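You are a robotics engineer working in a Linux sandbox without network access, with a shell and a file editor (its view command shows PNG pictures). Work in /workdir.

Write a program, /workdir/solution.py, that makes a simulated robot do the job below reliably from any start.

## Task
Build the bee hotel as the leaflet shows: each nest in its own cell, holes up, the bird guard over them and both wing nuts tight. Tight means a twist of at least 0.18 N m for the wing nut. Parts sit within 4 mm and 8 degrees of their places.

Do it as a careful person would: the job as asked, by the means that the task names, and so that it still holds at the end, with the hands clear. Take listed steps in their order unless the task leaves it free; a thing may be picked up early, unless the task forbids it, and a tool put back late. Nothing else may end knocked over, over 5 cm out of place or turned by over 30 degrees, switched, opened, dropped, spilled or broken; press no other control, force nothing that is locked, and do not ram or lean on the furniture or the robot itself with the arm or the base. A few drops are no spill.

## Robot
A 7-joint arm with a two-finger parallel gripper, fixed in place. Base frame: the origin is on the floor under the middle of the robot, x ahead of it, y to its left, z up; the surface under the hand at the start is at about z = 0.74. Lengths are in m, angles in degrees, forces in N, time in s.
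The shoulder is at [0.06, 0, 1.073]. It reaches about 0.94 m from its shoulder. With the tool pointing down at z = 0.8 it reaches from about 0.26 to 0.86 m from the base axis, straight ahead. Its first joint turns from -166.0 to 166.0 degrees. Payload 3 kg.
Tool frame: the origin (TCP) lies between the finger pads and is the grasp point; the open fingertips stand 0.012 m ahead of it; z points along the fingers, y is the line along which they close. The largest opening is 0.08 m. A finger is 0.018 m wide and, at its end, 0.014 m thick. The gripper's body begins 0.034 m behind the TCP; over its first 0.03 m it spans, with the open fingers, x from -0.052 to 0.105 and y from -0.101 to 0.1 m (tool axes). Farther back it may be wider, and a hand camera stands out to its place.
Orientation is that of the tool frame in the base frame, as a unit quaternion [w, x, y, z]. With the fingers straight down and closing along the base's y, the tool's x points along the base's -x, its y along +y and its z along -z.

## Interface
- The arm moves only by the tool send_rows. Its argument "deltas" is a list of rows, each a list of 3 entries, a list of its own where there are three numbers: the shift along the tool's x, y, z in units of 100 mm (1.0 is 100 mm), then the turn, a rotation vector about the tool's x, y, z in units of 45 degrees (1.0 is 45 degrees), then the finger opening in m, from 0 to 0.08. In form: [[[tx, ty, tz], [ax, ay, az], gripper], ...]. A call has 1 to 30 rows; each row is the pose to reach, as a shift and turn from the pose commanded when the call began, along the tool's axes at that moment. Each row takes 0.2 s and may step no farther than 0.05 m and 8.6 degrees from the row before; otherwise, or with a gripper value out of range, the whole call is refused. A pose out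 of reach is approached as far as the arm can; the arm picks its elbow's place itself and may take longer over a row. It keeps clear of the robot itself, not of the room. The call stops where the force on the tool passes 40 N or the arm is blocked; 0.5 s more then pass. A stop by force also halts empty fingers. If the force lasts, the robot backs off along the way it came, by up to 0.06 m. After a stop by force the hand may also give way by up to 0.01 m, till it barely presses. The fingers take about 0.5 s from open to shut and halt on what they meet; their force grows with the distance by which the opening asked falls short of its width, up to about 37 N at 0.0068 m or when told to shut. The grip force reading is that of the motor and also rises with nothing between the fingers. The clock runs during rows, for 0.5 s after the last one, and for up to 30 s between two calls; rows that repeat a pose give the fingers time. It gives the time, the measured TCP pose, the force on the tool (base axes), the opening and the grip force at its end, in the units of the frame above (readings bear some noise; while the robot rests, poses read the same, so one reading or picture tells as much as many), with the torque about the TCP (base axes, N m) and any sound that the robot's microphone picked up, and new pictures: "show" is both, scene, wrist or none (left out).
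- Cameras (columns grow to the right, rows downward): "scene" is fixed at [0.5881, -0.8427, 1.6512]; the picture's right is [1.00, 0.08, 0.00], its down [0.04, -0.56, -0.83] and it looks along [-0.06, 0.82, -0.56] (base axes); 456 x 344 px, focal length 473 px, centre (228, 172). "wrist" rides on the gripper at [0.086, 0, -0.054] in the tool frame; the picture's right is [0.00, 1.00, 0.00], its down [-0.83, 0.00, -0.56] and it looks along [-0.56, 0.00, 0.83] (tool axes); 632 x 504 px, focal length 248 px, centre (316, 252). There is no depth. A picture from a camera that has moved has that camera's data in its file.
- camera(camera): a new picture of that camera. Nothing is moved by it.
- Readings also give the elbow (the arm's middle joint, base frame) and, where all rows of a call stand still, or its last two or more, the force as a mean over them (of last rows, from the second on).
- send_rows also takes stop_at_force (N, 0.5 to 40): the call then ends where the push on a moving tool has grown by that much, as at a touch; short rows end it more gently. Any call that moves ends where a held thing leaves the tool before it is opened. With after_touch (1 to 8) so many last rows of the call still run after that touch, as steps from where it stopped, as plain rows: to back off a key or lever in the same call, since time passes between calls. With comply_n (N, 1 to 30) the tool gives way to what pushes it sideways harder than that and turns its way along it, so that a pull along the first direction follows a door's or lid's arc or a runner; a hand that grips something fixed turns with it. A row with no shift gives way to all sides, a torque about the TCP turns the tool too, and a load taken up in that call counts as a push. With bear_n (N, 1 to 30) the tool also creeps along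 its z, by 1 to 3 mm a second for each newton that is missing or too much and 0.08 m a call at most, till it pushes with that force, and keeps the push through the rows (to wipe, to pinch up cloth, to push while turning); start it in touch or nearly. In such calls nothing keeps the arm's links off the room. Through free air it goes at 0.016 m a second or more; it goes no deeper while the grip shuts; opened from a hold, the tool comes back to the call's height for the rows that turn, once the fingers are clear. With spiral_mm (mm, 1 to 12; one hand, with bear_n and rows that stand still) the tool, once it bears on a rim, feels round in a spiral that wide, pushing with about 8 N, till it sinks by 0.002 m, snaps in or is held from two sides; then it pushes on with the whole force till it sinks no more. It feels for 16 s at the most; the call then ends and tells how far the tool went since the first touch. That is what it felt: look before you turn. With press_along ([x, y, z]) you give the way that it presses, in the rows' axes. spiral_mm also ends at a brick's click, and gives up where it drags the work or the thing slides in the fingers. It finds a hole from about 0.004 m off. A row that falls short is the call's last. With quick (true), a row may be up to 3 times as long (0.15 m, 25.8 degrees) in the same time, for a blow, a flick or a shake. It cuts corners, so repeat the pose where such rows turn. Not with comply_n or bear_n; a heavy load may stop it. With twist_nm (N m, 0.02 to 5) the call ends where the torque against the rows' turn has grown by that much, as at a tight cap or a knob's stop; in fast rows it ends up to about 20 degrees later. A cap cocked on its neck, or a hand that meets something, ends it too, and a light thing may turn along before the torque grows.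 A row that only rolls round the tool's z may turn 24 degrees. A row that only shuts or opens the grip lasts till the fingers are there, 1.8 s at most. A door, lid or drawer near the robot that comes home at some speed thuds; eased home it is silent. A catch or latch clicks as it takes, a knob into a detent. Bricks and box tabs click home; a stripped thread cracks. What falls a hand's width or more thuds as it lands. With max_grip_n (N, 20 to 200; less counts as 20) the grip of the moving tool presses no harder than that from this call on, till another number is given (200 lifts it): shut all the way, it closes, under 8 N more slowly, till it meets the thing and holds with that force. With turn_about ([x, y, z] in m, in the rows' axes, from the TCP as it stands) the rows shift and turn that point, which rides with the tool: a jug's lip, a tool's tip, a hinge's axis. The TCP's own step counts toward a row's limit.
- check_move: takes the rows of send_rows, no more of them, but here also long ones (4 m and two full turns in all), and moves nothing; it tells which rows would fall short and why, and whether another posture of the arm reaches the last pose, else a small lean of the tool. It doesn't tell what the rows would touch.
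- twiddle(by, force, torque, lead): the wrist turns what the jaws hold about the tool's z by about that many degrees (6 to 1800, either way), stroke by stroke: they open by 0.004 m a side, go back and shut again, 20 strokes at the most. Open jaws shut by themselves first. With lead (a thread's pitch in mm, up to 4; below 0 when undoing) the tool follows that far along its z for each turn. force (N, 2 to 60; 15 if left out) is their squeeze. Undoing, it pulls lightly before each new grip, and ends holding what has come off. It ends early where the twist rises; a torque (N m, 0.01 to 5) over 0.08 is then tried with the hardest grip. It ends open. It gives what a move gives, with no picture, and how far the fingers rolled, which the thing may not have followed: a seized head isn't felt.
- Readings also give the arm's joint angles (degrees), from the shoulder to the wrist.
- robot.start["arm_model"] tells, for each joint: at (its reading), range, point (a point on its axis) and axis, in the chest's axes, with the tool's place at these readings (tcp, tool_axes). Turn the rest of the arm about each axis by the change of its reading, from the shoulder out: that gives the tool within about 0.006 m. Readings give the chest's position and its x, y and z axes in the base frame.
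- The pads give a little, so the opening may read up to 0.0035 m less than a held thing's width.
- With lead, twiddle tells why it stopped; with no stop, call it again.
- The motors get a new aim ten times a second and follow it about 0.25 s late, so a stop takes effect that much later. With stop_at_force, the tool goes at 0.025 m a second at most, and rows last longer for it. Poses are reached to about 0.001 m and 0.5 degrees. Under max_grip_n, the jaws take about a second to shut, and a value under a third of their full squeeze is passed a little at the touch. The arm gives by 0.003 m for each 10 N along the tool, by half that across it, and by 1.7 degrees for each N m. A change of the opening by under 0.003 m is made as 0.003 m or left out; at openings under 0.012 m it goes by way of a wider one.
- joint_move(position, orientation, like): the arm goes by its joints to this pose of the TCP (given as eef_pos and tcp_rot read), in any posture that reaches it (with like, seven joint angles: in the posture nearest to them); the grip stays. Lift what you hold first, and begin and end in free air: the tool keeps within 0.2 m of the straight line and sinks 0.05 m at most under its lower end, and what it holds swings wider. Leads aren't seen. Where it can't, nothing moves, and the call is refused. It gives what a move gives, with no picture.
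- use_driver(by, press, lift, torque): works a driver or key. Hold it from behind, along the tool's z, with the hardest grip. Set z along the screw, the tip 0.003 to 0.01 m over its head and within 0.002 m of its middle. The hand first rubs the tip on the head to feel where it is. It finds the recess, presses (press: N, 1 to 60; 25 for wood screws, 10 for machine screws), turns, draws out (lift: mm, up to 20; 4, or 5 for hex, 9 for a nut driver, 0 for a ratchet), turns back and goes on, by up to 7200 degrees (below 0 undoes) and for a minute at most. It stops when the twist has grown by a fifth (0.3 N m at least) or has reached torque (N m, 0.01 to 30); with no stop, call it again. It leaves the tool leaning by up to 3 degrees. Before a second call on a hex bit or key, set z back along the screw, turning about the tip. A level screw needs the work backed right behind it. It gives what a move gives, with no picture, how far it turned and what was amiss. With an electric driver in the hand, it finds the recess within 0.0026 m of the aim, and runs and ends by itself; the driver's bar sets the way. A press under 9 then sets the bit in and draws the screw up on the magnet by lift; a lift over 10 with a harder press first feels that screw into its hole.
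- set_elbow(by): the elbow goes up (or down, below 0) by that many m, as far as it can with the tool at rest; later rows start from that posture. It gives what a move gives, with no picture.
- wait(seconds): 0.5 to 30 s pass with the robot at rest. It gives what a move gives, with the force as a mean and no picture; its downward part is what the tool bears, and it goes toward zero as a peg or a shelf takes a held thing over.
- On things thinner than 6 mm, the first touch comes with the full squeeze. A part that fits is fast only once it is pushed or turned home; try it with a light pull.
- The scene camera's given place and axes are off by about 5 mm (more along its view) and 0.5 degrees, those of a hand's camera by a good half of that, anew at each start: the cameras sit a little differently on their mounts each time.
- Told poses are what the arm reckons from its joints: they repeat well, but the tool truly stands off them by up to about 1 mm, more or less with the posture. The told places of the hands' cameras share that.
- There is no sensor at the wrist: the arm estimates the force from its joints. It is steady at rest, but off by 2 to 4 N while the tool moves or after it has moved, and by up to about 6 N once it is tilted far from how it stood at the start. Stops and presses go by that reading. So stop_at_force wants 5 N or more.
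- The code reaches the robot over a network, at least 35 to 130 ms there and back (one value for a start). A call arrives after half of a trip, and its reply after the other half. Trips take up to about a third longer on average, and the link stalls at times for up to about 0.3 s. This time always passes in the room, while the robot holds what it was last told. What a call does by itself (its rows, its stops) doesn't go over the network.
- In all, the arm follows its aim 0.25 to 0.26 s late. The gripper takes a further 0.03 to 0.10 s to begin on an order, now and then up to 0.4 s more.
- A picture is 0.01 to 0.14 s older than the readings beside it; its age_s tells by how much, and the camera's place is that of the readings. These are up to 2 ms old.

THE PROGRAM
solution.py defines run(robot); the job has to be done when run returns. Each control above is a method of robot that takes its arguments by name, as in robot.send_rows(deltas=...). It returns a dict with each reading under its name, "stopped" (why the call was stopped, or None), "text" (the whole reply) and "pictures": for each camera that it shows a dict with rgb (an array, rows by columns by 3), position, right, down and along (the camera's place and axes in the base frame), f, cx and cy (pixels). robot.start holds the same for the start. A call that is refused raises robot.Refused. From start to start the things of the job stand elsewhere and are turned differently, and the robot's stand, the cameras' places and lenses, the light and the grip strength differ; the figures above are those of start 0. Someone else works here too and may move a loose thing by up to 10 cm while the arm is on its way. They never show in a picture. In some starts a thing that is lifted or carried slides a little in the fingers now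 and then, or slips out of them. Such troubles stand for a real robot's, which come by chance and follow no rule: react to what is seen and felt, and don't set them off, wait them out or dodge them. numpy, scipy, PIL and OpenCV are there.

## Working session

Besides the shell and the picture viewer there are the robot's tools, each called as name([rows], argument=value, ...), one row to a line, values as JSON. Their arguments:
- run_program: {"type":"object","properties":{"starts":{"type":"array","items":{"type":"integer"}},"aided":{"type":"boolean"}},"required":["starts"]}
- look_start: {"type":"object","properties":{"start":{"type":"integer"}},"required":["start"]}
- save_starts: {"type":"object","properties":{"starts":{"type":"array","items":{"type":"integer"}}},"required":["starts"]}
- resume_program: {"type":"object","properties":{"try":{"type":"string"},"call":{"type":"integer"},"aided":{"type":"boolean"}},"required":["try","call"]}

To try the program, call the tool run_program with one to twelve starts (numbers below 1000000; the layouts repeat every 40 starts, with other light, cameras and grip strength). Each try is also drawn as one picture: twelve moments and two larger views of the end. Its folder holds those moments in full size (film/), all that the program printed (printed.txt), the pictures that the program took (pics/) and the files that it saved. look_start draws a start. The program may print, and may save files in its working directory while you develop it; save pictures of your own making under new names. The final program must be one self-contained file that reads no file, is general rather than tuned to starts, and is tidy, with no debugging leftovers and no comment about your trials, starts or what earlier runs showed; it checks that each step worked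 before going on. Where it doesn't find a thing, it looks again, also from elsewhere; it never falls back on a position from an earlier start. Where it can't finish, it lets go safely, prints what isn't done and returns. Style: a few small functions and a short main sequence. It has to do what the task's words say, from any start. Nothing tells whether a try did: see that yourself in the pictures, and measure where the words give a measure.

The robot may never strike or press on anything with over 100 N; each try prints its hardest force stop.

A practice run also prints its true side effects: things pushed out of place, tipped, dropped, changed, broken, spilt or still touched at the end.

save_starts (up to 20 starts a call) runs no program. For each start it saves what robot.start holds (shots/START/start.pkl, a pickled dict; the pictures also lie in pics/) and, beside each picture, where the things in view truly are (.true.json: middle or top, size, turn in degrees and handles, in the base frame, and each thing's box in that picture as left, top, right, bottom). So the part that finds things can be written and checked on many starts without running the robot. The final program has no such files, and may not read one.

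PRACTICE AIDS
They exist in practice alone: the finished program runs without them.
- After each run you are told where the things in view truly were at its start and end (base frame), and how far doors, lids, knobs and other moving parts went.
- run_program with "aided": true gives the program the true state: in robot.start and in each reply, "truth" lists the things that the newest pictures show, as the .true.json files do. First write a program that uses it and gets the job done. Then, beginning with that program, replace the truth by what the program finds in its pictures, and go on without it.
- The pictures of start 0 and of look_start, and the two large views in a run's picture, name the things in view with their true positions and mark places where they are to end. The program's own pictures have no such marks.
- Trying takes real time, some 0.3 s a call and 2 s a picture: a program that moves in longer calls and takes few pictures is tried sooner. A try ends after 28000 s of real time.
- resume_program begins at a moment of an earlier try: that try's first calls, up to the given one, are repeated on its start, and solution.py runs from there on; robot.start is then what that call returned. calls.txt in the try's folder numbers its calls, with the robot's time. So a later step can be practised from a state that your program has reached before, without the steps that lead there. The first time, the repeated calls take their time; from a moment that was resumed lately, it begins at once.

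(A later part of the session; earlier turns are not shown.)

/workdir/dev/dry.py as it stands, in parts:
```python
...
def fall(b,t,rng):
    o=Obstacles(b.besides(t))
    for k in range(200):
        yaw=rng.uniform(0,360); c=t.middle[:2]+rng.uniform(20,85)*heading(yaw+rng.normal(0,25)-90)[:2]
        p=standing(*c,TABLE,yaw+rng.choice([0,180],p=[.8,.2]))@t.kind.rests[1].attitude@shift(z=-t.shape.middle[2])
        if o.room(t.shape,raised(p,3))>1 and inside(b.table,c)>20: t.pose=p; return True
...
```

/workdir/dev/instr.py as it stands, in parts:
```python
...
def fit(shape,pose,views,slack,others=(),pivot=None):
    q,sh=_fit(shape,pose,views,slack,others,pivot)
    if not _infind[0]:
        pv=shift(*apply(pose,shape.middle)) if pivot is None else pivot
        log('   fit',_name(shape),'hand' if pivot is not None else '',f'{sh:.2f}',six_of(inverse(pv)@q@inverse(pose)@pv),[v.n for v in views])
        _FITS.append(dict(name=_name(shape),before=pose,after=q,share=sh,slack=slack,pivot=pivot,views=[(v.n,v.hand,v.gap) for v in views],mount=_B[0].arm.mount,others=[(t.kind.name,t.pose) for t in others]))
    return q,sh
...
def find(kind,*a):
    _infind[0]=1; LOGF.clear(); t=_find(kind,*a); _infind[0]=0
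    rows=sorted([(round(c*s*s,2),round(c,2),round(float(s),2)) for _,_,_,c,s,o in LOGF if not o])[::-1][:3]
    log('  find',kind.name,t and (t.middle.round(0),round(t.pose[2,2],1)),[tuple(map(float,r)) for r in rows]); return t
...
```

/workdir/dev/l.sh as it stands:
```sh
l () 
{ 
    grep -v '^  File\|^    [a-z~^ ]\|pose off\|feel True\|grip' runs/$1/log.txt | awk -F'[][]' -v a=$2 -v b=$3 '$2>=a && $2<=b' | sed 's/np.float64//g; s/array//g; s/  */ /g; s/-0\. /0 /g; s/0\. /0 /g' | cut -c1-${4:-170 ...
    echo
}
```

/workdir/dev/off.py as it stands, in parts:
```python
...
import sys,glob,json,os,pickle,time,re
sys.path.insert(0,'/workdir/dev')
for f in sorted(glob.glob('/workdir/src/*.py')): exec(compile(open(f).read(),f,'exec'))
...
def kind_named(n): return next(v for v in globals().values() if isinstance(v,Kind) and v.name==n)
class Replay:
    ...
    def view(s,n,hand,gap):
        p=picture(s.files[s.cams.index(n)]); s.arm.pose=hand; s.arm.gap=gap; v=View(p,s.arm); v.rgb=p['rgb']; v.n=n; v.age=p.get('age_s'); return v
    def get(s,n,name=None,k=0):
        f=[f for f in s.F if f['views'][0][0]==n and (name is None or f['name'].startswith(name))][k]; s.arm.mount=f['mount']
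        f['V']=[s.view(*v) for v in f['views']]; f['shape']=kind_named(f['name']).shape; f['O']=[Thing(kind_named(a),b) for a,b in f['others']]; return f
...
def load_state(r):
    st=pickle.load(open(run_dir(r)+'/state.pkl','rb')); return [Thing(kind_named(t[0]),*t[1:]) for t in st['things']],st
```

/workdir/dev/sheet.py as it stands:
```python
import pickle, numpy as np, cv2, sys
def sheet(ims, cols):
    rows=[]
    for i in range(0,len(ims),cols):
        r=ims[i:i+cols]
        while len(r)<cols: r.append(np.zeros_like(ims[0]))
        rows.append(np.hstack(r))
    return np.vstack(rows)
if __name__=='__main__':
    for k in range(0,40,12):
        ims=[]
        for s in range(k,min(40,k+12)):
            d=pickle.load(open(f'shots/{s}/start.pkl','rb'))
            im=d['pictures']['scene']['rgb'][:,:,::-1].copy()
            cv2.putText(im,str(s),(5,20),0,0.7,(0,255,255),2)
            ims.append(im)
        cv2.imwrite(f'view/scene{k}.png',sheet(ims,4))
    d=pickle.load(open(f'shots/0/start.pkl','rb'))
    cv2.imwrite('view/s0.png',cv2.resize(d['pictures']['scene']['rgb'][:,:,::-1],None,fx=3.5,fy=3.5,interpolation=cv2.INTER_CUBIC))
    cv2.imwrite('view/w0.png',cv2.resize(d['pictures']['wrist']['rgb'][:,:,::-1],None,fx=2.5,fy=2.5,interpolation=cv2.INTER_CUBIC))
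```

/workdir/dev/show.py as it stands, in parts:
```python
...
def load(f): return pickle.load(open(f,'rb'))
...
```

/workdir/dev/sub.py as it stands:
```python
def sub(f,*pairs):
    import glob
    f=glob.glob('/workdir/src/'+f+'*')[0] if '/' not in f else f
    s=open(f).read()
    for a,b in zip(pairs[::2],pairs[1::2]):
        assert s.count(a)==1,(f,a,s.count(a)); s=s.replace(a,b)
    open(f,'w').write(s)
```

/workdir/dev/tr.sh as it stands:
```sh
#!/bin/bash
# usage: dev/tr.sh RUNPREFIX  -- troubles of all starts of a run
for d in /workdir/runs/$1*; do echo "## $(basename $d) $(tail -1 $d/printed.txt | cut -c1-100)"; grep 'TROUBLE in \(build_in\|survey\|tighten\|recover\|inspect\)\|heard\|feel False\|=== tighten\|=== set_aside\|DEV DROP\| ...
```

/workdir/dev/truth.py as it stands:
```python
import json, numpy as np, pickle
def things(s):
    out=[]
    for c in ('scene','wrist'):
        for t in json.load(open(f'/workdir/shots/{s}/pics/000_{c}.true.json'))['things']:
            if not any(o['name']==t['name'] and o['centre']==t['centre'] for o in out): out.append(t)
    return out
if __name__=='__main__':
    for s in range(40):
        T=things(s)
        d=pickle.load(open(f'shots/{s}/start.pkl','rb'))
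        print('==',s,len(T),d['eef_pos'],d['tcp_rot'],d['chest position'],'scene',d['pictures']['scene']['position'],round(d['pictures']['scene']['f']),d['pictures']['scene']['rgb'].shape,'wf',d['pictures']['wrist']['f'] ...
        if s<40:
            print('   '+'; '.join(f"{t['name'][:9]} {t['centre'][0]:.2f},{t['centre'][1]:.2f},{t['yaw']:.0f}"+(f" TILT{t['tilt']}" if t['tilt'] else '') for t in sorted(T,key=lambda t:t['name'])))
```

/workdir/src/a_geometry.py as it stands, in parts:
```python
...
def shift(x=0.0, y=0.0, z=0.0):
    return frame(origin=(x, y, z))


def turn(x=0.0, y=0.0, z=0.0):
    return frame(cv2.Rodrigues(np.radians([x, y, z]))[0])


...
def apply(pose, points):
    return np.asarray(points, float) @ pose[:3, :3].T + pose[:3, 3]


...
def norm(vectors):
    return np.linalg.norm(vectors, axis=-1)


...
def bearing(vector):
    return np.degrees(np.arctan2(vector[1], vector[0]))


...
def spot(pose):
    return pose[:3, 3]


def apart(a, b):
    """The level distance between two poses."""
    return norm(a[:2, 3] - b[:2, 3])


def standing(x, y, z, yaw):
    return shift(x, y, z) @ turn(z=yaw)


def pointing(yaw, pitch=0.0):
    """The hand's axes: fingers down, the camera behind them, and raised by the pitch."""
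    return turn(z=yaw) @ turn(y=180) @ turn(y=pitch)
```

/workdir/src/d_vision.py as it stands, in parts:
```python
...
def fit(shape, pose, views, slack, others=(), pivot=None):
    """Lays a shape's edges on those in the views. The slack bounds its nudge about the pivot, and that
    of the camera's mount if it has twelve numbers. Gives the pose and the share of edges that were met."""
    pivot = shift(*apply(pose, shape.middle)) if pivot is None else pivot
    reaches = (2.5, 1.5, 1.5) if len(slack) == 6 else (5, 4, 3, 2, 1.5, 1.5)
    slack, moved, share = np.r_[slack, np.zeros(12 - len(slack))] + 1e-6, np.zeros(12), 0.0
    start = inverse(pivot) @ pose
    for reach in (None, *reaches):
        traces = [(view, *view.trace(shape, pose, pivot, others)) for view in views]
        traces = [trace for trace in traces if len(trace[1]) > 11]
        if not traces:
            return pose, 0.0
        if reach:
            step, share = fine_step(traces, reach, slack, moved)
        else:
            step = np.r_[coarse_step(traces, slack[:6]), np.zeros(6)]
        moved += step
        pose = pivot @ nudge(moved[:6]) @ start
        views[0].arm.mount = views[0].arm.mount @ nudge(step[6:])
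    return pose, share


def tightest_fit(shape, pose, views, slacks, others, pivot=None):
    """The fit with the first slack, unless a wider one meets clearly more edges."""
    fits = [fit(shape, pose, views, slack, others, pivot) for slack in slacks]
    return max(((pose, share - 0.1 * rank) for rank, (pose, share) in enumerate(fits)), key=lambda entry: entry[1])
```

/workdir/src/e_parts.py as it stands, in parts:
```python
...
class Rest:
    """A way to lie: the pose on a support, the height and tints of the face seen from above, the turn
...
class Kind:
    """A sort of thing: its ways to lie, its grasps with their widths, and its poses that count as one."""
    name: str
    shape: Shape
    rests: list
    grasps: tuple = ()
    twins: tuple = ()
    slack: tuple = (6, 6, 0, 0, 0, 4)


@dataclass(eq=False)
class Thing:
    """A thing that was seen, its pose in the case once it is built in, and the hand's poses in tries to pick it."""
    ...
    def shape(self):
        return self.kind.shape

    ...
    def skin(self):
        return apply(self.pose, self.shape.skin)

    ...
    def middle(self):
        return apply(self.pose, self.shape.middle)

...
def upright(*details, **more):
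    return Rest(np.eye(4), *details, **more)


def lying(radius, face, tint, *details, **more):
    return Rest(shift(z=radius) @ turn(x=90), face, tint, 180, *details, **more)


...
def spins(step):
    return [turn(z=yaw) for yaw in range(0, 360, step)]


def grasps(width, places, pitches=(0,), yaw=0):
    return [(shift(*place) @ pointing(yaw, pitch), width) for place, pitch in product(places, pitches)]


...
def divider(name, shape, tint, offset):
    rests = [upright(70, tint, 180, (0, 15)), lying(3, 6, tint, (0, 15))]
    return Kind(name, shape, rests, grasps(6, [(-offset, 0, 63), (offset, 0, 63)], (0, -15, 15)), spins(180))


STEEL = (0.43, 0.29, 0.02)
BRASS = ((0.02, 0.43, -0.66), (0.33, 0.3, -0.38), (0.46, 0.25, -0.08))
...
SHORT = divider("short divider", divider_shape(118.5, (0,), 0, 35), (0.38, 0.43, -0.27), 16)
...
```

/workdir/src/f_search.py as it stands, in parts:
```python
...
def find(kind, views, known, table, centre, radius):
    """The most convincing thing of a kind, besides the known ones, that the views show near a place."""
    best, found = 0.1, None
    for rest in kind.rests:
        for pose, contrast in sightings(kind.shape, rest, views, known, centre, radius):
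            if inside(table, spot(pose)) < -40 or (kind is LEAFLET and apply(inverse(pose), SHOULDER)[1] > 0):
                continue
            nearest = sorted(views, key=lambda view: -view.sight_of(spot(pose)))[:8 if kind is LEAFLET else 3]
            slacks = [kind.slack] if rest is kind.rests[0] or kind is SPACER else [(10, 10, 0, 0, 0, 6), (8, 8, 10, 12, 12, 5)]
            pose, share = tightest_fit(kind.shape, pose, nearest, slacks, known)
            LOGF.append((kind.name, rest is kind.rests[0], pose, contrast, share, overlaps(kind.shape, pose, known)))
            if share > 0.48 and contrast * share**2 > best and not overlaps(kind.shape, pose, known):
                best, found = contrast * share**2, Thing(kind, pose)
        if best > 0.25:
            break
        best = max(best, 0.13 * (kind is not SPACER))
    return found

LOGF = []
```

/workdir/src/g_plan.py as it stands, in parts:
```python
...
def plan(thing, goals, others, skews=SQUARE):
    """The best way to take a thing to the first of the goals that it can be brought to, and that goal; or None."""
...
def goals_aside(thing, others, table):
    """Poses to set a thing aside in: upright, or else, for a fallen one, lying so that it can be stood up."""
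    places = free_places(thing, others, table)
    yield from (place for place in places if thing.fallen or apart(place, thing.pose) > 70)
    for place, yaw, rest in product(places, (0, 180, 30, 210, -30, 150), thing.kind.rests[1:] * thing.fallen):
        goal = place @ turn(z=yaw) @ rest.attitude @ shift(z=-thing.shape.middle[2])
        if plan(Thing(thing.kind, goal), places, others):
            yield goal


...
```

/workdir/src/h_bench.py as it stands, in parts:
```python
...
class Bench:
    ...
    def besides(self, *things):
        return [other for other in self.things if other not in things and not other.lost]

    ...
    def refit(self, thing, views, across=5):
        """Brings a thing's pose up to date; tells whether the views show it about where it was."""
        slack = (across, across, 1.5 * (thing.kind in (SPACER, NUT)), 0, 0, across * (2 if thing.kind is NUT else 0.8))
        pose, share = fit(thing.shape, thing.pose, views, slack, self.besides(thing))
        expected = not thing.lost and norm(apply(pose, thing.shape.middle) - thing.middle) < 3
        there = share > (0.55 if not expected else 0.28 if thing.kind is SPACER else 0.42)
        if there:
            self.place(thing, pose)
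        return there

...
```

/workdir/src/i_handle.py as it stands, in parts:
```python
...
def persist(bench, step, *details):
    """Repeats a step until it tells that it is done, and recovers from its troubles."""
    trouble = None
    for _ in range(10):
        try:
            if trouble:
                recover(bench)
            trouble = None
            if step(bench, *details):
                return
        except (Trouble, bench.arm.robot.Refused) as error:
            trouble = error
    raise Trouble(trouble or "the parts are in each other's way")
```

```bash
cd /workdir && dev/tr.sh 030 110 16; source dev/l.sh; l 030_start38 44 110 160 | head -60; python - <<'E'
import pickle,glob,numpy as np
for d in sorted(glob.glob('/workdir/runs/030*')):
    J=pickle.load(open(d+'/joints.pkl','rb')); j=np.array([x[2] for x in J]); print(d[-7:],'j3 range',j[:,2].min(),j[:,2].max(),'j2 min',j[:,1].min(),'j1',j[:,0].min(),j[:,0].max(),'n>50',(abs(j[:,2])>50).sum())
E
```

```text
## 030_start30 The bee hotel is built and both wing nuts are tight.
[359] tighten True z=134.6 t=642.4 |[375] feel False left [0.05 0.44 2.81] |[472] tighten True z=135.5 t=845.8 |
## 030_start32 The bee hotel is built and both wing nuts are tight.
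[194] heard: thud ; stopped in row 7: the held thing left the tool; is now the measured one|[194]  a part slipped out of the fingers|[364] tighten True z=135.2 t=635.8 |[456] tighten True z=135.4 t=813.0 |
## 030_start34 The bee hotel is built and both wing nuts are tight.
[34]  a part slipped out of the fingers|[230]  a part slipped out of the fingers|[309] feel False left [-0.67 0.84 2.76] |[379] tighten True z=134.5 t=645.9 |[466] tighten True z=134.1 t=810.8 |
## 030_start36 The bee hotel is built and both wing nuts are tight.
[142]  a part slipped out of the fingers|[264] aside reed bundle True fallen False |[389] tighten True z=135.1 t=672.6 |[469] tighten True z=135.6 t=824.0 |
## 030_start37 The bee hotel is built and both wing nuts are tight.
[115] aside spacer True fallen True (3.3s)|[131] feel False left [-0.39 0.76 63.55] |[383] tighten True z=135.9 t=653.3 |[494] tighten True z=134.5 t=843.7 |
## 030_start38 Not finished: the short divider does not sit in the fingers as it should. Not built in: short divide
[51]  a part slipped out of the fingers|[61] lost ['short divider'] (2.7s)|[70]  the short divider is not where it was|[80]  the short divider is not where it was|[91]  the short divider is not where it was|[99] lost ['short divider'] (2.4s)|[106] lost ['short divider'] (2.5s)|[142]  the short divider is not where it was|[153]  the short divider is not where it was|[167]  the short divider is not where it was|[180]  the short divider is not where it was|[190]  the short divider is not where it was|[214] feel False left [ 0.46 0.15 66.58] |[227] feel False left [-0.03 0.47 45.37] |[234] feel False left [ 0.32 0.37 39.38] |[241] feel False left [-1.28 0.49 38.41] |
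## 030_start39 The bee hotel is built and both wing nuts are tight.
[121]  the spacer is not where it was put|[360] tighten True z=134.0 t=616.7 |[452] tighten True z=134.4 t=791.3 |
## 030_start66 The bee hotel is built and both wing nuts are tight.
[224]  the reed bundle is not where it was|[358] tighten True z=135.3 t=638.5 |[449] tighten True z=134.7 t=818.2 |
[45] fit short divider 0.73 [ 0.42 0.51 0 0 0 -0.06] [45]
[47] fit short divider 0.99 [ 0.06 0.21 0 0 0 0.14] [47]
[47] fit short divider 0.88 [-0.01 0 0 0 0 -0.02] [47, 45]
[51] CALL send_rows {} | eef_pos: [0.5035, 0.2586, 0.869] ; ft_force: [-0.7, 1.1, -0.5] ; mean force: [-1.06, 0.8, -0.23] ; opening: 0.0 ; j: [33.3, 13.6, -2.9,
[51] TROUBLE in build_in : a part slipped out of the fingers
[57] TRUE off short divider [ 3.07 2.67 -51.03] at [0.518, 0.25, 0.79] tilt 8
[59] TRUE off short divider [ 3.07 2.67 -51.03] at [0.518, 0.25, 0.79] tilt 8
[61] TRUE off short divider [ 3.07 2.67 -51.03] at [0.518, 0.25, 0.79] tilt 8
[61] fit short divider 0.40 [ 0.87 -0.68 0 0 0 -0.56] [57, 59, 61]
[61] fit short divider 0.90 [ 0.23 0.51 0 0 0 0.25] [57, 59, 61]
[61] fit divider board 0.78 [ 0.05 0 0 0 0 0.23] [57, 59, 61]
[61] fit bird guard 0.96 [-0.15 0.22 0 0 0 0.04] [57, 59, 61]
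[61] fit pale nest block 0.91 [-0.61 -0.51 0 0 0 0.05] [57, 59, 61]
[61] fit wing nut 0.89 [ 0.59 0.45 -0.99 0 0 0.26] [57, 59, 61]
[61] fit wing nut 0.88 [ 0.72 0.48 -1.22 0 0 -0.63] [57, 59, 61]
[61] fit spacer 0.84 [-0.15 -0.02 0.09 0 0 0 ] [57, 59, 61]
[61] find short divider None [(0.13, 0.57, 0.48), (0.11, 0.54, 0.45), (0.07, 0.27, 0.5)]
[61] reviewed [503.5 258.6 869. ] lost ['short divider'] (2.7s)
[61] === recovered (2.7s)
[64] TRUE off short divider [ 3.07 2.67 -51.03] at [0.518, 0.25, 0.79] tilt 8
[66] TRUE off short divider [ 3.07 2.67 -51.03] at [0.518, 0.25, 0.79] tilt 8
[68] TRUE off short divider [ 3.07 2.67 -51.03] at [0.518, 0.25, 0.79] tilt 8
[68] fit short divider 0.41 [ 0.12 1.32 0 0 0 0.12] [64, 66, 68]
[68] fit short divider 0.94 [ 0.04 -0.03 0 0 0 -0.02] [64, 66, 68]
[68] fit divider board 0.82 [-0.3 0.15 0 0 0 0.08] [64, 66, 68]
[68] fit bird guard 0.96 [-0.02 0.08 0 0 0 0.01] [64, 66, 68]
[68] fit pale nest block 0.90 [-0.26 0.32 0 0 0 0 ] [64, 66, 68]
[68] fit wing nut 0.86 [-0.03 0.03 0.09 0 0 0.5 ] [64, 66, 68]
[68] fit wing nut 0.88 [ 0 -0.02 -0.02 0 0 0.19] [64, 66, 68]
[68] fit spacer 0.83 [-0.03 0.24 -0.14 0 0 0 ] [64, 66, 68]
[68] find short divider (([502., 272., 790.]), (1.0)) [(0.15, 0.58, 0.51), (0.15, 0.55, 0.51), (0.07, 0.31, 0.46)]
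[68] reviewed [514.93 247.33 841.03] lost [] (2.5s)
[68] plan short divider [516.05 33.35 818. 0 0 101.57] g [16. 0 63.] w 6 goal [657.54 57.84 752.5 ] up 1.0 
[70] TRUE off short divider [ 15.63 -22.37 0 ] at [0.518, 0.25, 0.79] tilt 8
[70] fit short divider 0.47 [ 5.78 -4.96 0 0 0 0.04] [70]
[70] TROUBLE in build_in : the short divider is not where it was
[74] TRUE off short divider [ 15.63 -22.37 0 ] at [0.518, 0.25, 0.79] tilt 8
[76] TRUE off short divider [ 15.63 -22.37 0 ] at [0.518, 0.25, 0.79] tilt 8
[78] TRUE off short divider [ 15.63 -22.37 0 ] at [0.518, 0.25, 0.79] tilt 8
[78] fit short divider 0.48 [-1.83 2.12 0 0 0 0.13] [74, 76, 78]
[78] fit short divider 0.88 [ 0 0.27 0 0 0 0.03] [74, 76, 78]
[78] fit divider board 0.76 [ 0.59 -0.07 0 0 0 0 ] [74, 76, 78]
[78] fit bird guard 0.95 [-0.01 -0.03 0 0 0 -0.04] [74, 76, 78]
[78] fit pale nest block 0.91 [ 0.32 -0.2 0 0 0 -0.09] [74, 76, 78]
[78] fit wing nut 0.87 [ 0.1 0.03 -0.19 0 0 -0.62] [74, 76, 78]
[78] fit wing nut 0.89 [-0.06 0.13 0 0 0 0.21] [74, 76, 78]
[78] fit spacer 0.81 [ 0.03 -0.19 0.21 0 0 0 ] [74, 76, 78]
[78] find short divider (([545., 230., 790.]), (1.0)) [(0.13, 0.5, 0.5), (0.11, 0.53, 0.46), (0.02, 0.27, 0.25)]
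[78] reviewed [495.97 282.2 946.24] lost [] (2.5s)
[78] === recovered (2.5s)
[78] plan short divider [531.55 27.04 818. 0 0 107.95] g [16. 0 63.] w 6 goal [657.54 57.84 752.5 ] up 1.0 
[80] TRUE off short divider [-26.76 19.69 0 ] at [0.518, 0.25, 0.79] tilt 8
[80] fit short divider 0.39 [ 0.33 -2.28 0 0 0 -0.13] [80]
[80] TROUBLE in build_in : the short divider is not where it was
[85] TRUE off short divider [-26.76 19.69 0 ] at [0.518, 0.25, 0.79] tilt 8
[87] TRUE off short divider [-26.76 19.69 0 ] at [0.518, 0.25, 0.79] tilt 8
[89] TRUE off short divider [-26.76 19.69 0 ] at [0.518, 0.25, 0.79] tilt 8
[89] fit short divider 0.51 [-1.09 0.31 0 0 0 -0.17] [85, 87, 89]
[89] fit short divider 0.90 [-0.1 -0.34 0 0 0 -0.04] [85, 87, 89]
[89] fit divider board 0.74 [-0.65 0.23 0 0 0 -0.04] [85, 87, 89]
start30 j3 range -24.1 28.4 j2 min -6.4 j1 -7.9 64.2 n>50 0
start32 j3 range -28.2 32.4 j2 min -8.1 j1 11.5 84.9 n>50 0
start34 j3 range -26.6 52.7 j2 min -32.0 j1 -10.5 83.5 n>50 3
start36 j3 range -43.4 64.9 j2 min -42.2 j1 -14.7 95.8 n>50 16
start37 j3 range -38.8 48.5 j2 min -18.5 j1 -14.4 92.4 n>50 0
start38 j3 range -21.1 43.1 j2 min -5.6 j1 -5.4 85.5 n>50 0
start39 j3 range -61.2 47.5 j2 min -27.2 j1 7.5 94.7 n>50 2
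start66 j3 range -30.2 35.7 j2 min -42.6 j1 -28.6 47.1 n>50 0
```

```bash
cd /workdir && source dev/l.sh; l 030_start38 95 260 140 | grep -v 'fit \(divider b\|bird\|pale\|wing\|spacer\|case\)\|recovered\|TROUBLE in \(set\|pick\|take\)' | awk '!/TRUE off/ || !s[$NF $(NF-2) $(NF-3)]++' | tail -62; cat > dev/pics.py <<'E'
"""dev/pics.py RUN call... : wrist pictures side by side."""
import sys; sys.path.insert(0,'/workdir/dev')
from off import *
R=Replay(sys.argv[1]); ims=[]
for n in map(int,sys.argv[2:]):
    im=cv2.imread(R.files[R.cams.index(n)])[:400]; cv2.putText(im,str(n),(5,25),0,0.8,(0,255,255),2); ims.append(im)
while len(ims)%2: ims.append(ims[0]*0)
cv2.imwrite('/workdir/view/a.png',np.vstack([np.hstack(ims[i:i+2]) for i in range(0,len(ims),2)]))
E
python dev/pics.py 030_start38 57 59 61 70
```

```text
[199] plan short divider [516.75 32.89 818. 0 0 -78.03] g [-16. 0 63.] w 6 goal [657.54 57.84 752.5 ] up 1.0 
[202] fit short divider 0.56 [ 3.25 -2.61 0 0 0 -0.37] [202]
[204] fit short divider 0.58 [ 4.19 -4.6 0 0 0 0.42] [204]
[204] fit short divider 0.52 [ 0.29 -0.17 0 0 0 -0.11] [204, 202]
[210] TRUE held short divider err(tool) [-12.69 0.1 0.07] tilt 0 believed 0.0
[210] TRUE off short divider [6.75 7.37 0 ] at [0.481, 0.213, 0.79] tilt 4
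[210] fit short divider hand 0.50 [-0.08 -0.09 0.46 -0.31 -0.01 -0.31] [210]
[210] fit short divider hand 0.56 [ 2.56 -0.15 -0.05 0.62 5.38 -0.26] [210]
[212] TRUE held short divider err(tool) [-12.79 0.23 0.35] tilt 1 believed 0.0
[212] fit short divider hand 0.61 [ 0.34 0.02 0.74 -0.08 -0.03 0.03] [212]
[212] fit short divider hand 0.59 [-0.51 0.03 2.12 0.34 3.96 0.04] [212]
[213] lined up rise 1 [643.87 58.51 894.82 0 0 -30.48] in case [-29. 0 12.5 0 0 90 ] 
[214] CALL send_rows {'stop_at_force': 8.0} | eef_pos: [0.3968, 0.5492, 0.8844] ; ft_force: [-0.9, -0.5, 1.7] ; opening: 0.006 ; j: [59.9, 2
[214] feel False left [ 0.46 0.15 66.58] 
[217] TRUE held short divider err(tool) [-14.41 0.18 -2.61] tilt 2 believed 0.0
[217] fit short divider hand 0.50 [-0.16 0.02 -0.1 -0.22 -0.15 -0.09] [217]
[217] fit short divider hand 0.54 [ 4.58 -0.03 1.47 -0.01 2.69 0 ] [217]
[219] TRUE held short divider err(tool) [-13.67 0.21 -2.55] tilt 2 believed 0.0
[219] fit short divider hand 0.64 [ 1.95 0.02 0.11 -0.14 0.73 -0.01] [219]
[219] fit short divider hand 0.65 [-2.24 0.04 -1.86 0.13 6.96 0.05] [219]
[221] TRUE held short divider err(tool) [-15.9 0.17 -2.48] tilt 3 believed 0.0
[221] fit short divider hand 0.53 [-0.12 0.02 -0.09 -0.24 -0.52 0.02] [221]
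[221] fit short divider hand 0.66 [ 3.05 -0.01 0.72 0.68 -0.16 0.06] [221]
[223] TRUE held short divider err(tool) [-18.27 0.4 -3.42] tilt 3 believed 0.0
[223] fit short divider hand 0.54 [ 1.93 -0.05 -0.12 0.02 1.06 0.02] [223]
[223] fit short divider hand 0.64 [ 2.97 -0.03 -1.91 0.06 0.62 0.03] [223]
[225] TRUE held short divider err(tool) [-21.36 0.3 -3.95] tilt 4 believed 0.0
[225] fit short divider hand 0.56 [ 1.93 -0.09 -0.82 0.07 0.98 -0.03] [225]
[225] fit short divider hand 0.56 [ 2.07 -0.09 -1. 0.08 1.03 -0.03] [225]
[226] lined up rise 19 [651.01 58.14 896.23 0 0 -30.13] in case [-29. 0 12.5 0 0 90 ] 
[227] CALL send_rows {'stop_at_force': 8.0} | eef_pos: [0.4036, 0.5534, 0.8826] ; ft_force: [-0.7, 2.0, 0.5] ; opening: 0.006 ; j: [59.1, 30
[227] feel False left [-0.03 0.47 45.37] 
[230] TRUE held short divider err(tool) [-23.48 0.5 -4.56] tilt 5 believed 0.0
[230] fit short divider hand 0.47 [-0.23 0.04 -0.43 -0.13 -0.05 0.03] [230]
[230] fit short divider hand 0.64 [ 2.98 0.03 -5.01 0.45 5.02 0.06] [230]
[232] TRUE held short divider err(tool) [-29.65 1.02 0.38] tilt 10 believed 0.0
[232] fit short divider hand 0.47 [ 0.13 -0.06 -0.55 0.34 0.02 -0.18] [232]
[232] fit short divider hand 0.54 [ 3.48 -0.27 2.88 0.97 -1.54 -0.26] [232]
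[233] lined up rise 23 [654.99 58.04 889.12 -2.63 -5.9 -30.12] in case [-30 0 12.5 0 0 90 ] 
[234] CALL send_rows {'stop_at_force': 8.0} | eef_pos: [0.407, 0.5561, 0.8765] ; ft_force: [-1.0, -0.8, 1.3] ; opening: 0.006 ; j: [60.6, 30
[234] feel False left [ 0.32 0.37 39.38] 
[237] TRUE held short divider err(tool) [-30.2 0.84 -0.37] tilt 10 believed 0.0
[237] fit short divider hand 0.52 [-0.31 0.05 -0.99 -0.11 0.42 0.2 ] [237]
[237] fit short divider hand 0.57 [-3.86 0.18 2.44 -1.29 -6.49 0.09] [237]
[239] TRUE held short divider err(tool) [-29.95 0.8 0.7 ] tilt 11 believed 0.0
[239] fit short divider hand 0.45 [-0.22 -0.04 -0.51 0.12 -0.01 -0.02] [239]
[239] fit short divider hand 0.52 [ 5.57 -0.08 0.68 0.15 -2.77 -0.1 ] [239]
[240] lined up rise 23 [653.82 57.91 891.79 -2.73 -6.1 -29.81] in case [-28. 0 12.5 0 0 90 ] 
[241] CALL send_rows {'stop_at_force': 8.0} | eef_pos: [0.4061, 0.5544, 0.8752] ; ft_force: [-4.3, -3.9, 5.2] ; opening: 0.006 ; j: [59.9, 2
[241] feel False left [-1.28 0.49 38.41] 
[245] TRUE held short divider err(tool) [-29.63 0.76 -0.03] tilt 12 believed 0.0
[245] fit short divider hand 0.47 [ 0.57 0.38 -0.73 -0.09 0.07 -0.23] [245]
[245] fit short divider hand 0.55 [ 5.91 0.07 3.86 -0.01 -2.7 -0.6 ] [245]
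[247] TRUE held short divider err(tool) [-31.18 0.09 -0.57] tilt 12 believed 0.0
[247] fit short divider hand 0.39 [ 0.16 -0.05 -0.48 -0.2 -0.35 -0.2 ] [247]
[247] fit short divider hand 0.45 [ 4.22 -0.13 1.51 0.25 -2.66 -0.25] [247]
[247] TROUBLE in line_up : the short divider does not sit in the fingers as it should
[247] TROUBLE in build_in : the short divider does not sit in the fingers as it should
[253] CALL send_rows {'stop_at_force': 8.0} | eef_pos: [0.7335, -0.0011, 0.808] ; ft_force: [0.1, -0.3, 1.2] ; opening: 0.006 ; j: [-4.5, 45
[253] feel False left [ 0.41 0.39 51.65] 
[255] put down 
```

View /workdir/view/a.png

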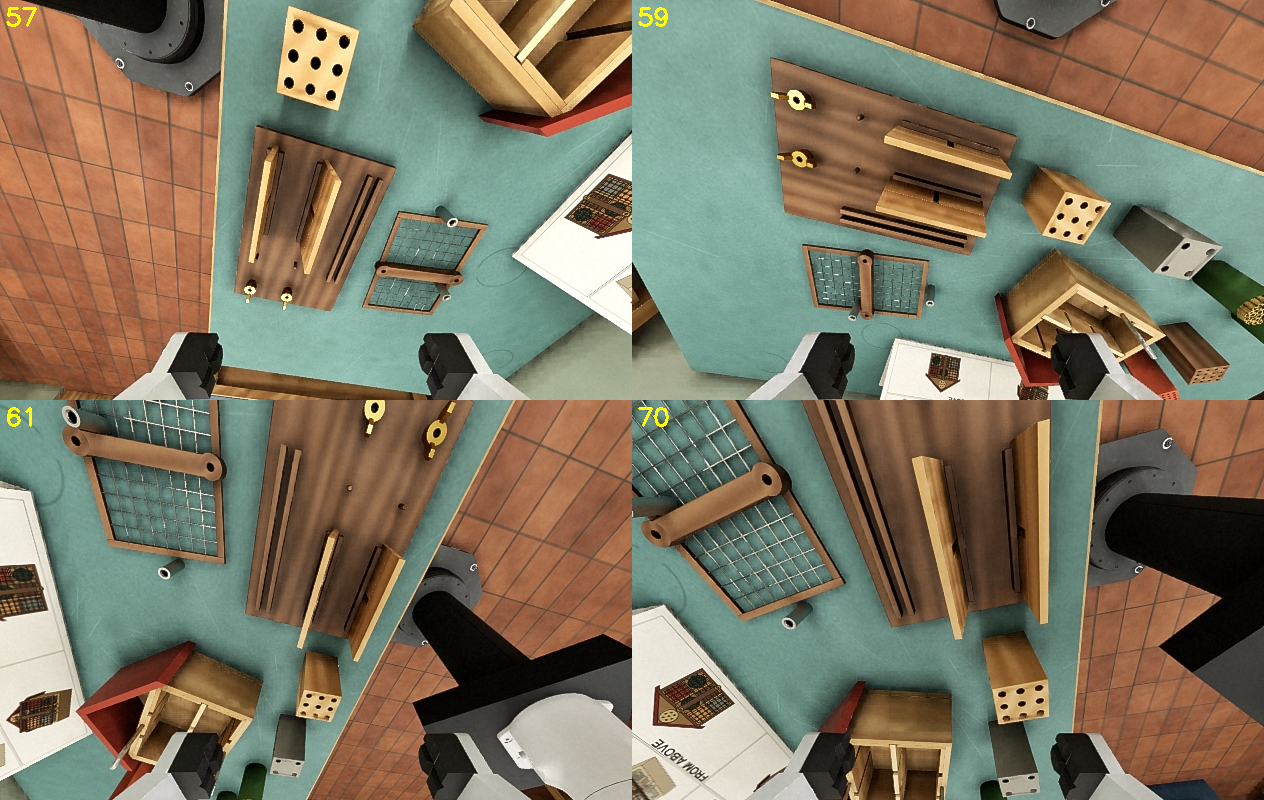

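```bash
cd /workdir && cp -r src dev/src_ctx5 && python - <<'E'
import sys; sys.path.insert(0,'dev')
from sub import sub
sub('d_','''    pivot = shift(*apply(pose, shape.middle)) if pivot is None else pivot
''','''    pivot = standing(*apply(pose, shape.middle), bearing(pose[:3, 0])) if pivot is None else pivot
''','''    fits = [fit(shape, pose, views, slack, others, pivot) for slack in slacks]
    return max(((pose, share - 0.1 * rank) for rank, (pose, share) in enumerate(fits)), key=lambda entry: entry[1])
''','''    best, merit = pose, 0.0
    for rank, slack in enumerate(slacks):
        if merit < 0.9 - 0.1 * rank:
            fitted, share = fit(shape, pose, views, slack, others, pivot)
            if share - 0.1 * rank > merit:
                best, merit = fitted, share - 0.1 * rank
    return best, merit
''')
sub('e_','''    """A sort of thing: its ways to lie, its grasps with their widths, and its poses that count as one."""''',
'''    """A sort of thing: its ways to lie, its grasps with their widths, its poses that count as one,
    and how far it may be off an upright sighting, as a rule and after a fall."""''',
'''    slack: tuple = (6, 6, 0, 0, 0, 4)
''','''    slack: tuple = (6, 6, 0, 0, 0, 4)
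    upsets: tuple = ()
''',
'''    return Kind(name, shape, rests, grasps(6, [(-offset, 0, 63), (offset, 0, 63)], (0, -15, 15)), spins(180))
''','''    ways = grasps(6, [(-offset, 0, 63), (offset, 0, 63)], (0, -15, 15))
    return Kind(name, shape, rests, ways, spins(180), upsets=[(16, 6, 3, 12, 3, 4)])
''')
sub('f_','slacks = [kind.slack] if','slacks = [kind.slack, *kind.upsets] if')
sub('h_','''        pose, share = fit(thing.shape, thing.pose, views, slack, self.besides(thing))
''','''        pose, share = tightest_fit(thing.shape, thing.pose, views, [slack, *thing.kind.upsets], self.besides(thing))
''')
sub('dev/instr.py',"pv=shift(*apply(pose,shape.middle)) if","pv=standing(*apply(pose,shape.middle),bearing(pose[:3,0])) if")
E
cat > dev/tdiv.py <<'E'
import sys; sys.path.insert(0,'/workdir/dev')
import off; from off import *
def rows(): return [(round(float(c*s*s),2),round(float(c),2),round(float(s),2)) for _,_,p,c,s,o in sorted(off.LOGF,key=lambda e:-e[3]*e[4]**2) if not o]
def tilt(p): return round(float(np.degrees(np.arccos(min(1,p[2,2])))),1)
r='030_start38'; R=Replay(r); T=pickle.load(open(R.d+'/truth.pkl','rb')); _,st=load_state(r)
for n in (61,68,78,89,99,106):
    f=[f for f in R.F if len(f['views'])==3 and f['views'][-1][0]==n and f['name']=='short divider' and f['share']<0.6][0]; R.arm.mount=f['mount']; V=[R.view(*v) for v in f['views']]
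    O=[Thing(kind_named(a),b) for a,b in f['others']]
    off.LOGF.clear(); t0=time.time(); t=find(SHORT,V,O,st['table'],spot(f['before']),200)
    print(n,t and (t.middle.round(1),tilt(t.pose)),rows()[:3],f'{time.time()-t0:.0f}s')
    p,s=tightest_fit(SHORT.shape,f['before'],V,[(5,5,0,0,0,4),*SHORT.upsets],O); print('   refit from',apply(f['before'],SHORT.shape.middle).round(),'->',apply(p,SHORT.shape.middle).round(1),tilt(p),round(s,2))
    if n==61: good=p
for n in (70,80):
    f=R.get(n,'short'); p,s=tightest_fit(SHORT.shape,good,f['V'],[(5,5,0,0,0,4),*SHORT.upsets],f['O']); print(n,apply(p,SHORT.shape.middle).round(1),tilt(p),round(s,2))
# normal single-view refits: how often does the wide fit win, and by how much does it differ?
for r in sorted(glob.glob('/workdir/runs/0[23][08]_start*'))[-14:]:
    R=Replay(r); out=[]
    for f in R.F:
        if 'divider' in f['name'] and f['name']!='divider board' and f['pivot'] is None and len(f['views'])==1 and f['slack'][0]==5 and f['share']<0.8 and '38' not in r:
            R.arm.mount=f['mount']; V=[R.view(*v) for v in f['views']]; O=[Thing(kind_named(a),b) for a,b in f['others']]; k=kind_named(f['name'])
            p,s=fit(k.shape,f['before'],V,k.upsets[0],O); out.append((round(float(f['share']),2),round(float(s),2),tilt(p),round(float(norm(apply(p,k.shape.middle)-apply(f['after'],k.shape.middle))),1)))
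    hand=[round(float(f['share']),2) for f in R.F if f['name']=='short divider' and f['pivot'] is not None and f['slack'][0]==1]
    print(r[-7:],out,'hand min',min(hand))
E
python dev/tdiv.py
```

```text
61 (array([518.5, 249.7, 789.6]), 7.6) [(0.47, 0.77, 0.78), (0.12, 0.57, 0.46), (0.07, 0.27, 0.51)] 2s
   refit from [515. 247. 841.] -> [515.9 246.6 841. ] 0.1 0.39
68 (array([518.4, 249.8, 789.5]), 8.0) [(0.46, 0.79, 0.77), (0.15, 0.58, 0.51), (0.07, 0.31, 0.47)] 2s
   refit from [515. 247. 841.] -> [514.9 248.8 841. ] 0.1 0.42
78 (array([518.1, 249.8, 789.4]), 8.6) [(0.5, 0.72, 0.84), (0.16, 0.53, 0.55), (0.13, 0.5, 0.52)] 2s
   refit from [502. 272. 790.] -> [512.5 255.4 789.4] 8.6 0.52
89 (array([518.3, 249.6, 789.7]), 8.0) [(0.5, 0.76, 0.81), (0.16, 0.58, 0.53), (0.16, 0.53, 0.54)] 2s
   refit from [545. 230. 790.] -> [529.2 241.5 789.5] 4.7 0.5
99 (array([518.4, 249.7, 789.3]), 8.4) [(0.53, 0.76, 0.84), (0.15, 0.56, 0.52)] 2s
   refit from [506. 268. 790.] -> [518.4 249.7 789.3] 8.4 0.83
106 (array([518. , 249.7, 789.2]), 8.7) [(0.54, 0.77, 0.84), (0.14, 0.57, 0.5), (0.03, 0.29, 0.32)] 2s
   refit from [506. 268. 790.] -> [518.  249.7 789.2] 8.7 0.85
70 [519.9 248.2 841. ] 0.1 0.41
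80 [525.1 243.1 841.2] 7.0 0.52
start24 [(0.7, 0.83, 6.1, 4.1), (0.76, 0.9, 0.9, 1.0)] hand min 0.79
start25 [(0.8, 0.9, 0.6, 1.0)] hand min 0.89
start26 [(0.74, 0.82, 3.5, 2.9)] hand min 0.82
start27 [(0.77, 0.92, 1.2, 1.2)] hand min 0.91
start28 [] hand min 0.89
start29 [] hand min 0.88
start30 [(0.8, 0.81, 0.4, 0.1), (0.77, 0.84, 0.7, 0.4)] hand min 0.9
start32 [] hand min 0.88
start34 [(0.75, 0.79, 0.8, 0.3), (0.65, 0.78, 1.0, 2.0), (0.69, 0.83, 0.8, 1.5), (0.62, 0.72, 4.2, 7.1), (0.55, 0.81, 4.2, 3.1), (0.66, 0.66, 3.6, 2.2)] hand min 0.84
start36 [(0.55, 0.78, 3.3, 1.9), (0.66, 0.94, 1.5, 0.6), (0.69, 0.94, 3.3, 2.6), (0.66, 0.78, 0.7, 0.3)] hand min 0.8
start37 [(0.75, 0.91, 0.5, 0.6)] hand min 0.95
start38 [] hand min 0.39
start39 [(0.7, 0.85, 3.3, 2.0), (0.79, 0.87, 1.6, 1.4)] hand min 0.96
start66 [(0.54, 0.81, 2.3, 1.4), (0.72, 0.89, 2.2, 2.3)] hand min 0.86
```

```bash
cd /workdir && python - <<'E'
import sys; sys.path.insert(0,'dev')
from sub import sub
sub('i_','''    held, slacks = bench.held, ((1, 0.5, 1, 0.7, 0.7, 0.7), (5, 0.6, 7, 1.5, 8, 1.5))
''','''    held, slacks = bench.held, ((1, 0.5, 1, 0.7, 0.7, 0.7), (5, 0.6, 7, 1.5, 8, 1.5), (18, 0.6, 10, 1.5, 14, 1.5))
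''')
E
source dev/l.sh; l 030_start37 115 140 150 | grep -v 'fit case'; l 030_start39 108 130 150 | grep -v 'fit case'
```

```text
[115] === set_aside spacer True fallen True (3.3s)
[115] === build_in spacer False t=212.0 (3.4s)
[115] plan spacer [670.07 -11.14 756.39 -30 0.45 89.14] g [-9.89 0 29. ] w 13 goal [570.77 41.63 822.5 ] up 1.0 
[117] fit spacer 0.60 [ 0.71 -0.97 -0.32 0 0 0.22] [117]
[120] fit spacer 0.71 [-0.39 0.19 -1.35 0 0 -0.01] [120]
[120] fit spacer 0.66 [ 0.13 0.1 -0.09 0 0 0.03] [120, 117]
[127] TRUE held spacer err(tool) [ 0.18 0.19 -0.41] tilt 180 believed 0.0
[127] fit spacer hand 0.77 [ 0.48 0.03 0.24 -0.15 -0.14 0.24] [127]
[127] fit spacer hand 0.83 [ 0.71 -0.06 0.41 -0.26 -2.2 0.54] [127]
[129] TRUE held spacer err(tool) [ 0.03 -0.11 -0.87] tilt 180 believed 0.0
[129] fit spacer hand 0.77 [ 0.07 -0.03 -0.03 -0.07 -0.28 0.14] [129]
[129] fit spacer hand 0.83 [ 1.99 -0.04 -1.76 -0.06 -3.27 0.14] [129]
[130] lined up rise 1 [566.32 40.89 921.15 50.38 -31.78 58.26] in case [ 0 61. 82.5 0 0 -135. ] 
[131] CALL send_rows {'stop_at_force': 8.0} | eef_pos: [0.4877, 0.3715, 0.9167] ; ft_force: [-0.8, -1.9, 2.4] ; opening: 0.0113 ; j: [22.2, 16.6, 7.4,
[131] feel False left [-0.39 0.76 63.55] 
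[134] TRUE held spacer err(tool) [ 0.42 -0.15 -0.99] tilt 179 believed 0.0
[134] fit spacer hand 0.80 [-0.18 -0.06 0.03 -0.06 -0.17 0.14] [134]
[134] fit spacer hand 0.82 [-0.12 -0.1 0.15 -0.09 -1.25 0.36] [134]
[136] TRUE held spacer err(tool) [ 0.48 0.06 -1.44] tilt 179 believed 0.0
[136] fit spacer hand 0.81 [-0.08 -0.01 -0.04 -0.04 -0.17 0.09] [136]
[136] fit spacer hand 0.86 [ 0.04 -0.04 0.09 -0.08 -1.54 0.21] [136]
[137] lined up rise 1 [566.66 40.92 921.09 49.99 -31.71 58.41] in case [ 0 61. 82.5 0 0 -135. ] 

[114] TRUE held spacer err(tool) [0.43 0.28 0.66] tilt 0 believed 0.0
[114] fit spacer hand 0.65 [ 0.43 -0.15 0.15 0.05 0.26 -0.02] [114]
[114] fit spacer hand 0.78 [ 0.97 -0.38 0.18 0.96 3.46 0.66] [114]
[116] TRUE held spacer err(tool) [-2.25 0.85 0.37] tilt 4 believed 0.0
[116] fit spacer hand 0.72 [ 0.12 -0.14 -0.01 0.23 0.17 0.25] [116]
[116] fit spacer hand 0.72 [ 0.26 0.01 -0.12 -0.01 0.15 -0.11] [116]
[117] lined up rise 1 [572.53 59.25 919.76 -25.56 50.24 28.65] in case [ 0 61. 82.5 0 0 135. ] 
[121] fit spacer 0.89 [ 0.27 0.99 5.78 0.32 -0.7 0.01] [121]
[121] fit spacer 0.89 [ 0.26 0.98 5.55 0.31 -0.71 0 ] [121]
[121] TROUBLE in build_in : the spacer is not where it was put
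[129] fit brown nest block 0.79 [-0.11 0.35 0 0 0 -0.52] [125, 127, 129]
[129] fit spacer 0.75 [-0.89 0.65 0.8 0 0 0 ] [125, 127, 129]
[129] reviewed [352.58 492.28 927.17] lost [] 
[129] === recovered 
[129] === build_in spacer True t=230.7 
[129] plan nest log [411.75 79.8 835. 0 0 50.2 ] g [ 0 0 95.] w 50 goal [595.13 57.88 752.5 ] up 1.0 
```

```bash
cd /workdir && python - <<'E'
import sys; sys.path.insert(0,'dev')
from sub import sub
sub('e_','''    rests = [upright(70, tint, 180, (0, 15)), lying(3, 6, tint, (0, 15))]
    ways = grasps(6, [(-offset, 0, 63), (offset, 0, 63)], (0, -15, 15))
    return Kind(name, shape, rests, ways, spins(180), upsets=[(16, 6, 3, 12, 3, 4)])
''','''    end = shape.skin[:, 0].max()
    rests = [upright(70, tint, 180, (0, 15)), lying(3, 6, tint, (0, 20), (0, 180)), lying(3, 6, tint, (RIM,), (0, 180)),
             Rest(shift(z=end) @ turn(z=90) @ turn(y=90), 2 * end, tint, 180, (0,), (0, 180))]
    by_top = grasps(6, [(-offset, 0, 63), (offset, 0, 63)], (0, -15, 15))
    by_corner = grasps(6, [(end - 10, 0, 60)], (37, 45, 53)) + grasps(6, [(10 - end, 0, 60)], (-37, -45, -53))
    by_edges = [(shift(x, 8, 35) @ turn(x=-90) @ pointing(yaw, pitch), 70)
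                for x, yaw, pitch in product((-14, 14), (0, 180), (0, 37, 45, 52))]
    return Kind(name, shape, rests, by_top + by_corner + by_edges, spins(180), upsets=[(16, 6, 3, 12, 3, 4)])
''','STEEL = (0.43','RIM = 82\nSTEEL = (0.43')
sub('g_','''    for place, yaw, rest in product(places, (0, 180, 30, 210, -30, 150), thing.kind.rests[1:] * thing.fallen):
        goal = place @ turn(z=yaw) @ rest.attitude @ shift(z=-thing.shape.middle[2])
        if plan(Thing(thing.kind, goal), places, others):
            yield goal
''','''    rests = [rest for rest in thing.kind.rests[1:] if thing.fallen and 0 in rest.levels]
    goals = [place @ turn(z=yaw) @ rest.attitude @ shift(z=-thing.shape.middle[2])
             for place, yaw, rest in product(places, (0, 180, 30, 210, -30, 150), rests)]
    yield from (goal for goal in goals if plan(Thing(thing.kind, goal), places, others))
    yield from (goal for goal in goals if apart(goal, thing.pose) > 120)
''','''or else, for a fallen one, lying so that it can be stood up."""''','''or else, for a fallen one, a step nearer to being stood up."""''')
sub('i_','for _ in range(10):','for _ in range(14):')
E
cat dev/dry.py | head -80; grep -h 'LANDED' runs/027*/log.txt | grep -v nut | sed 's/  */ /g'
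```

```text
"""Kinematic dry run of the real handling code with true poses."""
import sys; sys.path.insert(0,'/workdir/dev')
import off; from off import *
L=pickle.load(open('/workdir/data/layouts.pkl','rb'))
def world(s):
    T=truths(s); th=[Thing(K[n],p) for n,p in T]
    for y in (-61.5,-119.5):
        p=dict(T)['long']@shift(128,y,6)
        if not any(t.kind is NUT and apart(t.pose,p)<10 for t in th): th.append(Thing(NUT,p))
    th.append(Thing(BOARD,dict(T)['long']@shift(z=-15))); th.append(Thing(LEAFLET,L[s%40]['leaflet']))
    return sorted(th,key=lambda t:t.kind is not CASE)
class DArm:
    def __init__(s,p): s.pose=p; s.aim=s.gap=80; s.mount=CAMERA; s.w=0
    def go(s,*g): s.pose=g[-1]; s.gap=s.aim or s.gap
    def feel(s,g,*a,**k): s.pose=g; return True
    def grip(s,o): s.aim=min(o,80); s.gap=s.aim or s.w-1
    def look(s): return None
class DBench(Bench):
    def __init__(s,n):
        s.things=world(n); s.case=s.things[0]; s.table=L[n%40]['table']; s.held=s.grasp=None; s.notes=[]
        s.arm=DArm(from_polar(550,polar(s.case.pose)[1],1050,0,0,45))
    def refit(s,*a): return True
_take=off.take
def take_(b,t,reach,grasp,width):
    b.arm.w=width; p=polar(t.pose@reach); b.notes.append(f'{t.kind.name[:5]}{"~" if t.fallen else ""}(r{p[0]:.0f} l{lean(t.pose@reach):.0f} s{p[5]:.0f})'); _take(b,t,reach,grasp,width)
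def holes_(b,nest):
    for end in (nest.pose,nest.pose@flipped(90)):
        target=apply(end,(0,0,170)); b.look_at(target,150,[wrap(bearing(-end[:3,2])-bearing(target-SHOULDER),-135)])
off.take=take_; off.find_holes=holes_; off.check_grasp=lambda *a:True; off.confirm=lambda *a:None
def step(b,kind,seat):
    for k in range(7):
        try:
            if off.build_in(b,kind,seat): return True
        except Trouble as e: b.notes.append('!!'+str(e)); return False
    b.notes.append('!!loop'); return False
def fall(b,t,rng):
    o=Obstacles(b.besides(t))
    for k in range(200):
        yaw=rng.uniform(0,360); c=t.middle[:2]+rng.uniform(20,85)*heading(yaw+rng.normal(0,25)-90)[:2]
        p=standing(*c,TABLE,yaw+rng.choice([0,180],p=[.8,.2]))@t.kind.rests[1].attitude@shift(z=-t.shape.middle[2])
        if o.room(t.shape,raised(p,3))>1 and inside(b.table,c)>20: t.pose=p; return True
def trial(a):
    s,i=a; b=DBench(s); rng=np.random.default_rng(s*100+i)
    for kind,seat in STEPS[:i]:
        t=next((t for t in b.things if t.kind is kind and t.seat is None),None)
        if t: t.seat=seat; t.pose=b.case.pose@seat
    kind,seat=STEPS[i]; ts=[t for t in b.things if t.kind is kind and t.seat is None]
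    if not ts or not fall(b,ts[0],rng): return None
    for t in ts[1:]: t.seat=np.eye(4)
    p=polar(shift(*ts[0].middle)); ok=step(b,kind,seat)
    return ok,f'{s}:{i} r{p[0]:.0f} '+' '.join(b.notes)
def whole(s):
    b=DBench(s); ok=all(step(b,k,seat) for k,seat in STEPS if any(t.kind is k and t.seat is None for t in b.things))
    return ok and len(b.notes)<=16,f'{s} {ok} '+' '.join(n for n in b.notes if ' l0 ' not in n)
if __name__=='__main__':
    from multiprocessing import Pool
    with Pool(os.cpu_count()) as P:
        R=P.map(whole,range(40),1) if sys.argv[1]=='whole' else P.map(trial,eval(sys.argv[1]),1)
    R=[r for r in R if r]; print(sum(r[0] for r in R),'of',len(R),'mean picks',np.mean([r[1].count('(') for r in R]).round(2))
    for ok,n in R:
        if not ok or len(sys.argv)>2: print(n[:230])
[90] === LANDED fail short divider the arm did not arrive (out of reach)
[117] === LANDED short divider [0.438, 0.59, 0.743] tilt 90 yaw -75.0 dist 44.0 lost False
[135] === LANDED long divider [0.663, 0.105, 0.795] tilt 90 yaw -147.0 dist 35.0 lost True
[153] === LANDED bird guard [0.651, -0.317, 0.748] tilt 0 yaw -65.0 dist 3.0 lost False
[83] === LANDED short divider [0.449, -0.558, 0.775] tilt 0 yaw 167.0 dist 15.0 lost False
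[100] === LANDED short divider [0.614, -0.063, 0.775] tilt 0 yaw -129.0 dist 16.0 lost False
[117] === LANDED long divider [0.551, 0.318, 0.775] tilt 0 yaw -89.0 dist 41.0 lost False
[136] === LANDED bird guard [0.693, -0.181, 0.748] tilt 0 yaw -96.0 dist 18.0 lost False
[84] === LANDED fail short divider the arm did not arrive (out of reach)
[111] === LANDED short divider [0.435, 0.591, 0.743] tilt 90 yaw -75.0 dist 41.0 lost True
[130] === LANDED long divider [0.601, 0.244, 0.775] tilt 0 yaw -89.0 dist 42.0 lost False
[148] === LANDED bird guard [0.676, -0.319, 0.748] tilt 0 yaw -98.0 dist 25.0 lost False
[92] === LANDED short divider [0.466, 0.206, 0.775] tilt 0 yaw -92.0 dist 10.0 lost False
[109] === LANDED short divider [0.561, -0.41, 0.775] tilt 0 yaw -173.0 dist 11.0 lost False
[126] === LANDED long divider [0.033, -0.736, 0.003] tilt 90 yaw -106.0 dist 486.0 lost True
[135] === LANDED fail bird guard there is no clear way for the arm
```

```bash
cd /workdir && time timeout 570 python dev/dry.py "[(s,s%3) for s in range(0,40,2)]" all
```

```text
0 of 18 mean picks 0.0
0:0 r504 !!the hand can't get at the long divider
2:2 r467 !!the hand can't get at the short divider
4:1 r501 !!the hand can't get at the short divider
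6:0 r445 !!the hand can't get at the long divider
8:2 r482 !!the hand can't get at the short divider
10:1 r580 !!the hand can't get at the short divider
12:0 r492 !!the hand can't get at the long divider
14:2 r465 !!the hand can't get at the short divider
18:0 r584 !!the hand can't get at the long divider
20:2 r418 !!the hand can't get at the short divider
22:1 r478 !!the hand can't get at the short divider
24:0 r432 !!the hand can't get at the long divider
26:2 r397 !!the hand can't get at the short divider
30:0 r641 !!the hand can't get at the long divider
32:2 r516 !!the hand can't get at the short divider
34:1 r479 !!the hand can't get at the short divider
36:0 r522 !!the hand can't get at the long divider
38:2 r516 !!the hand can't get at the short divider
real	0m24.430s
user	0m41.055s
sys	0m6.656s
```

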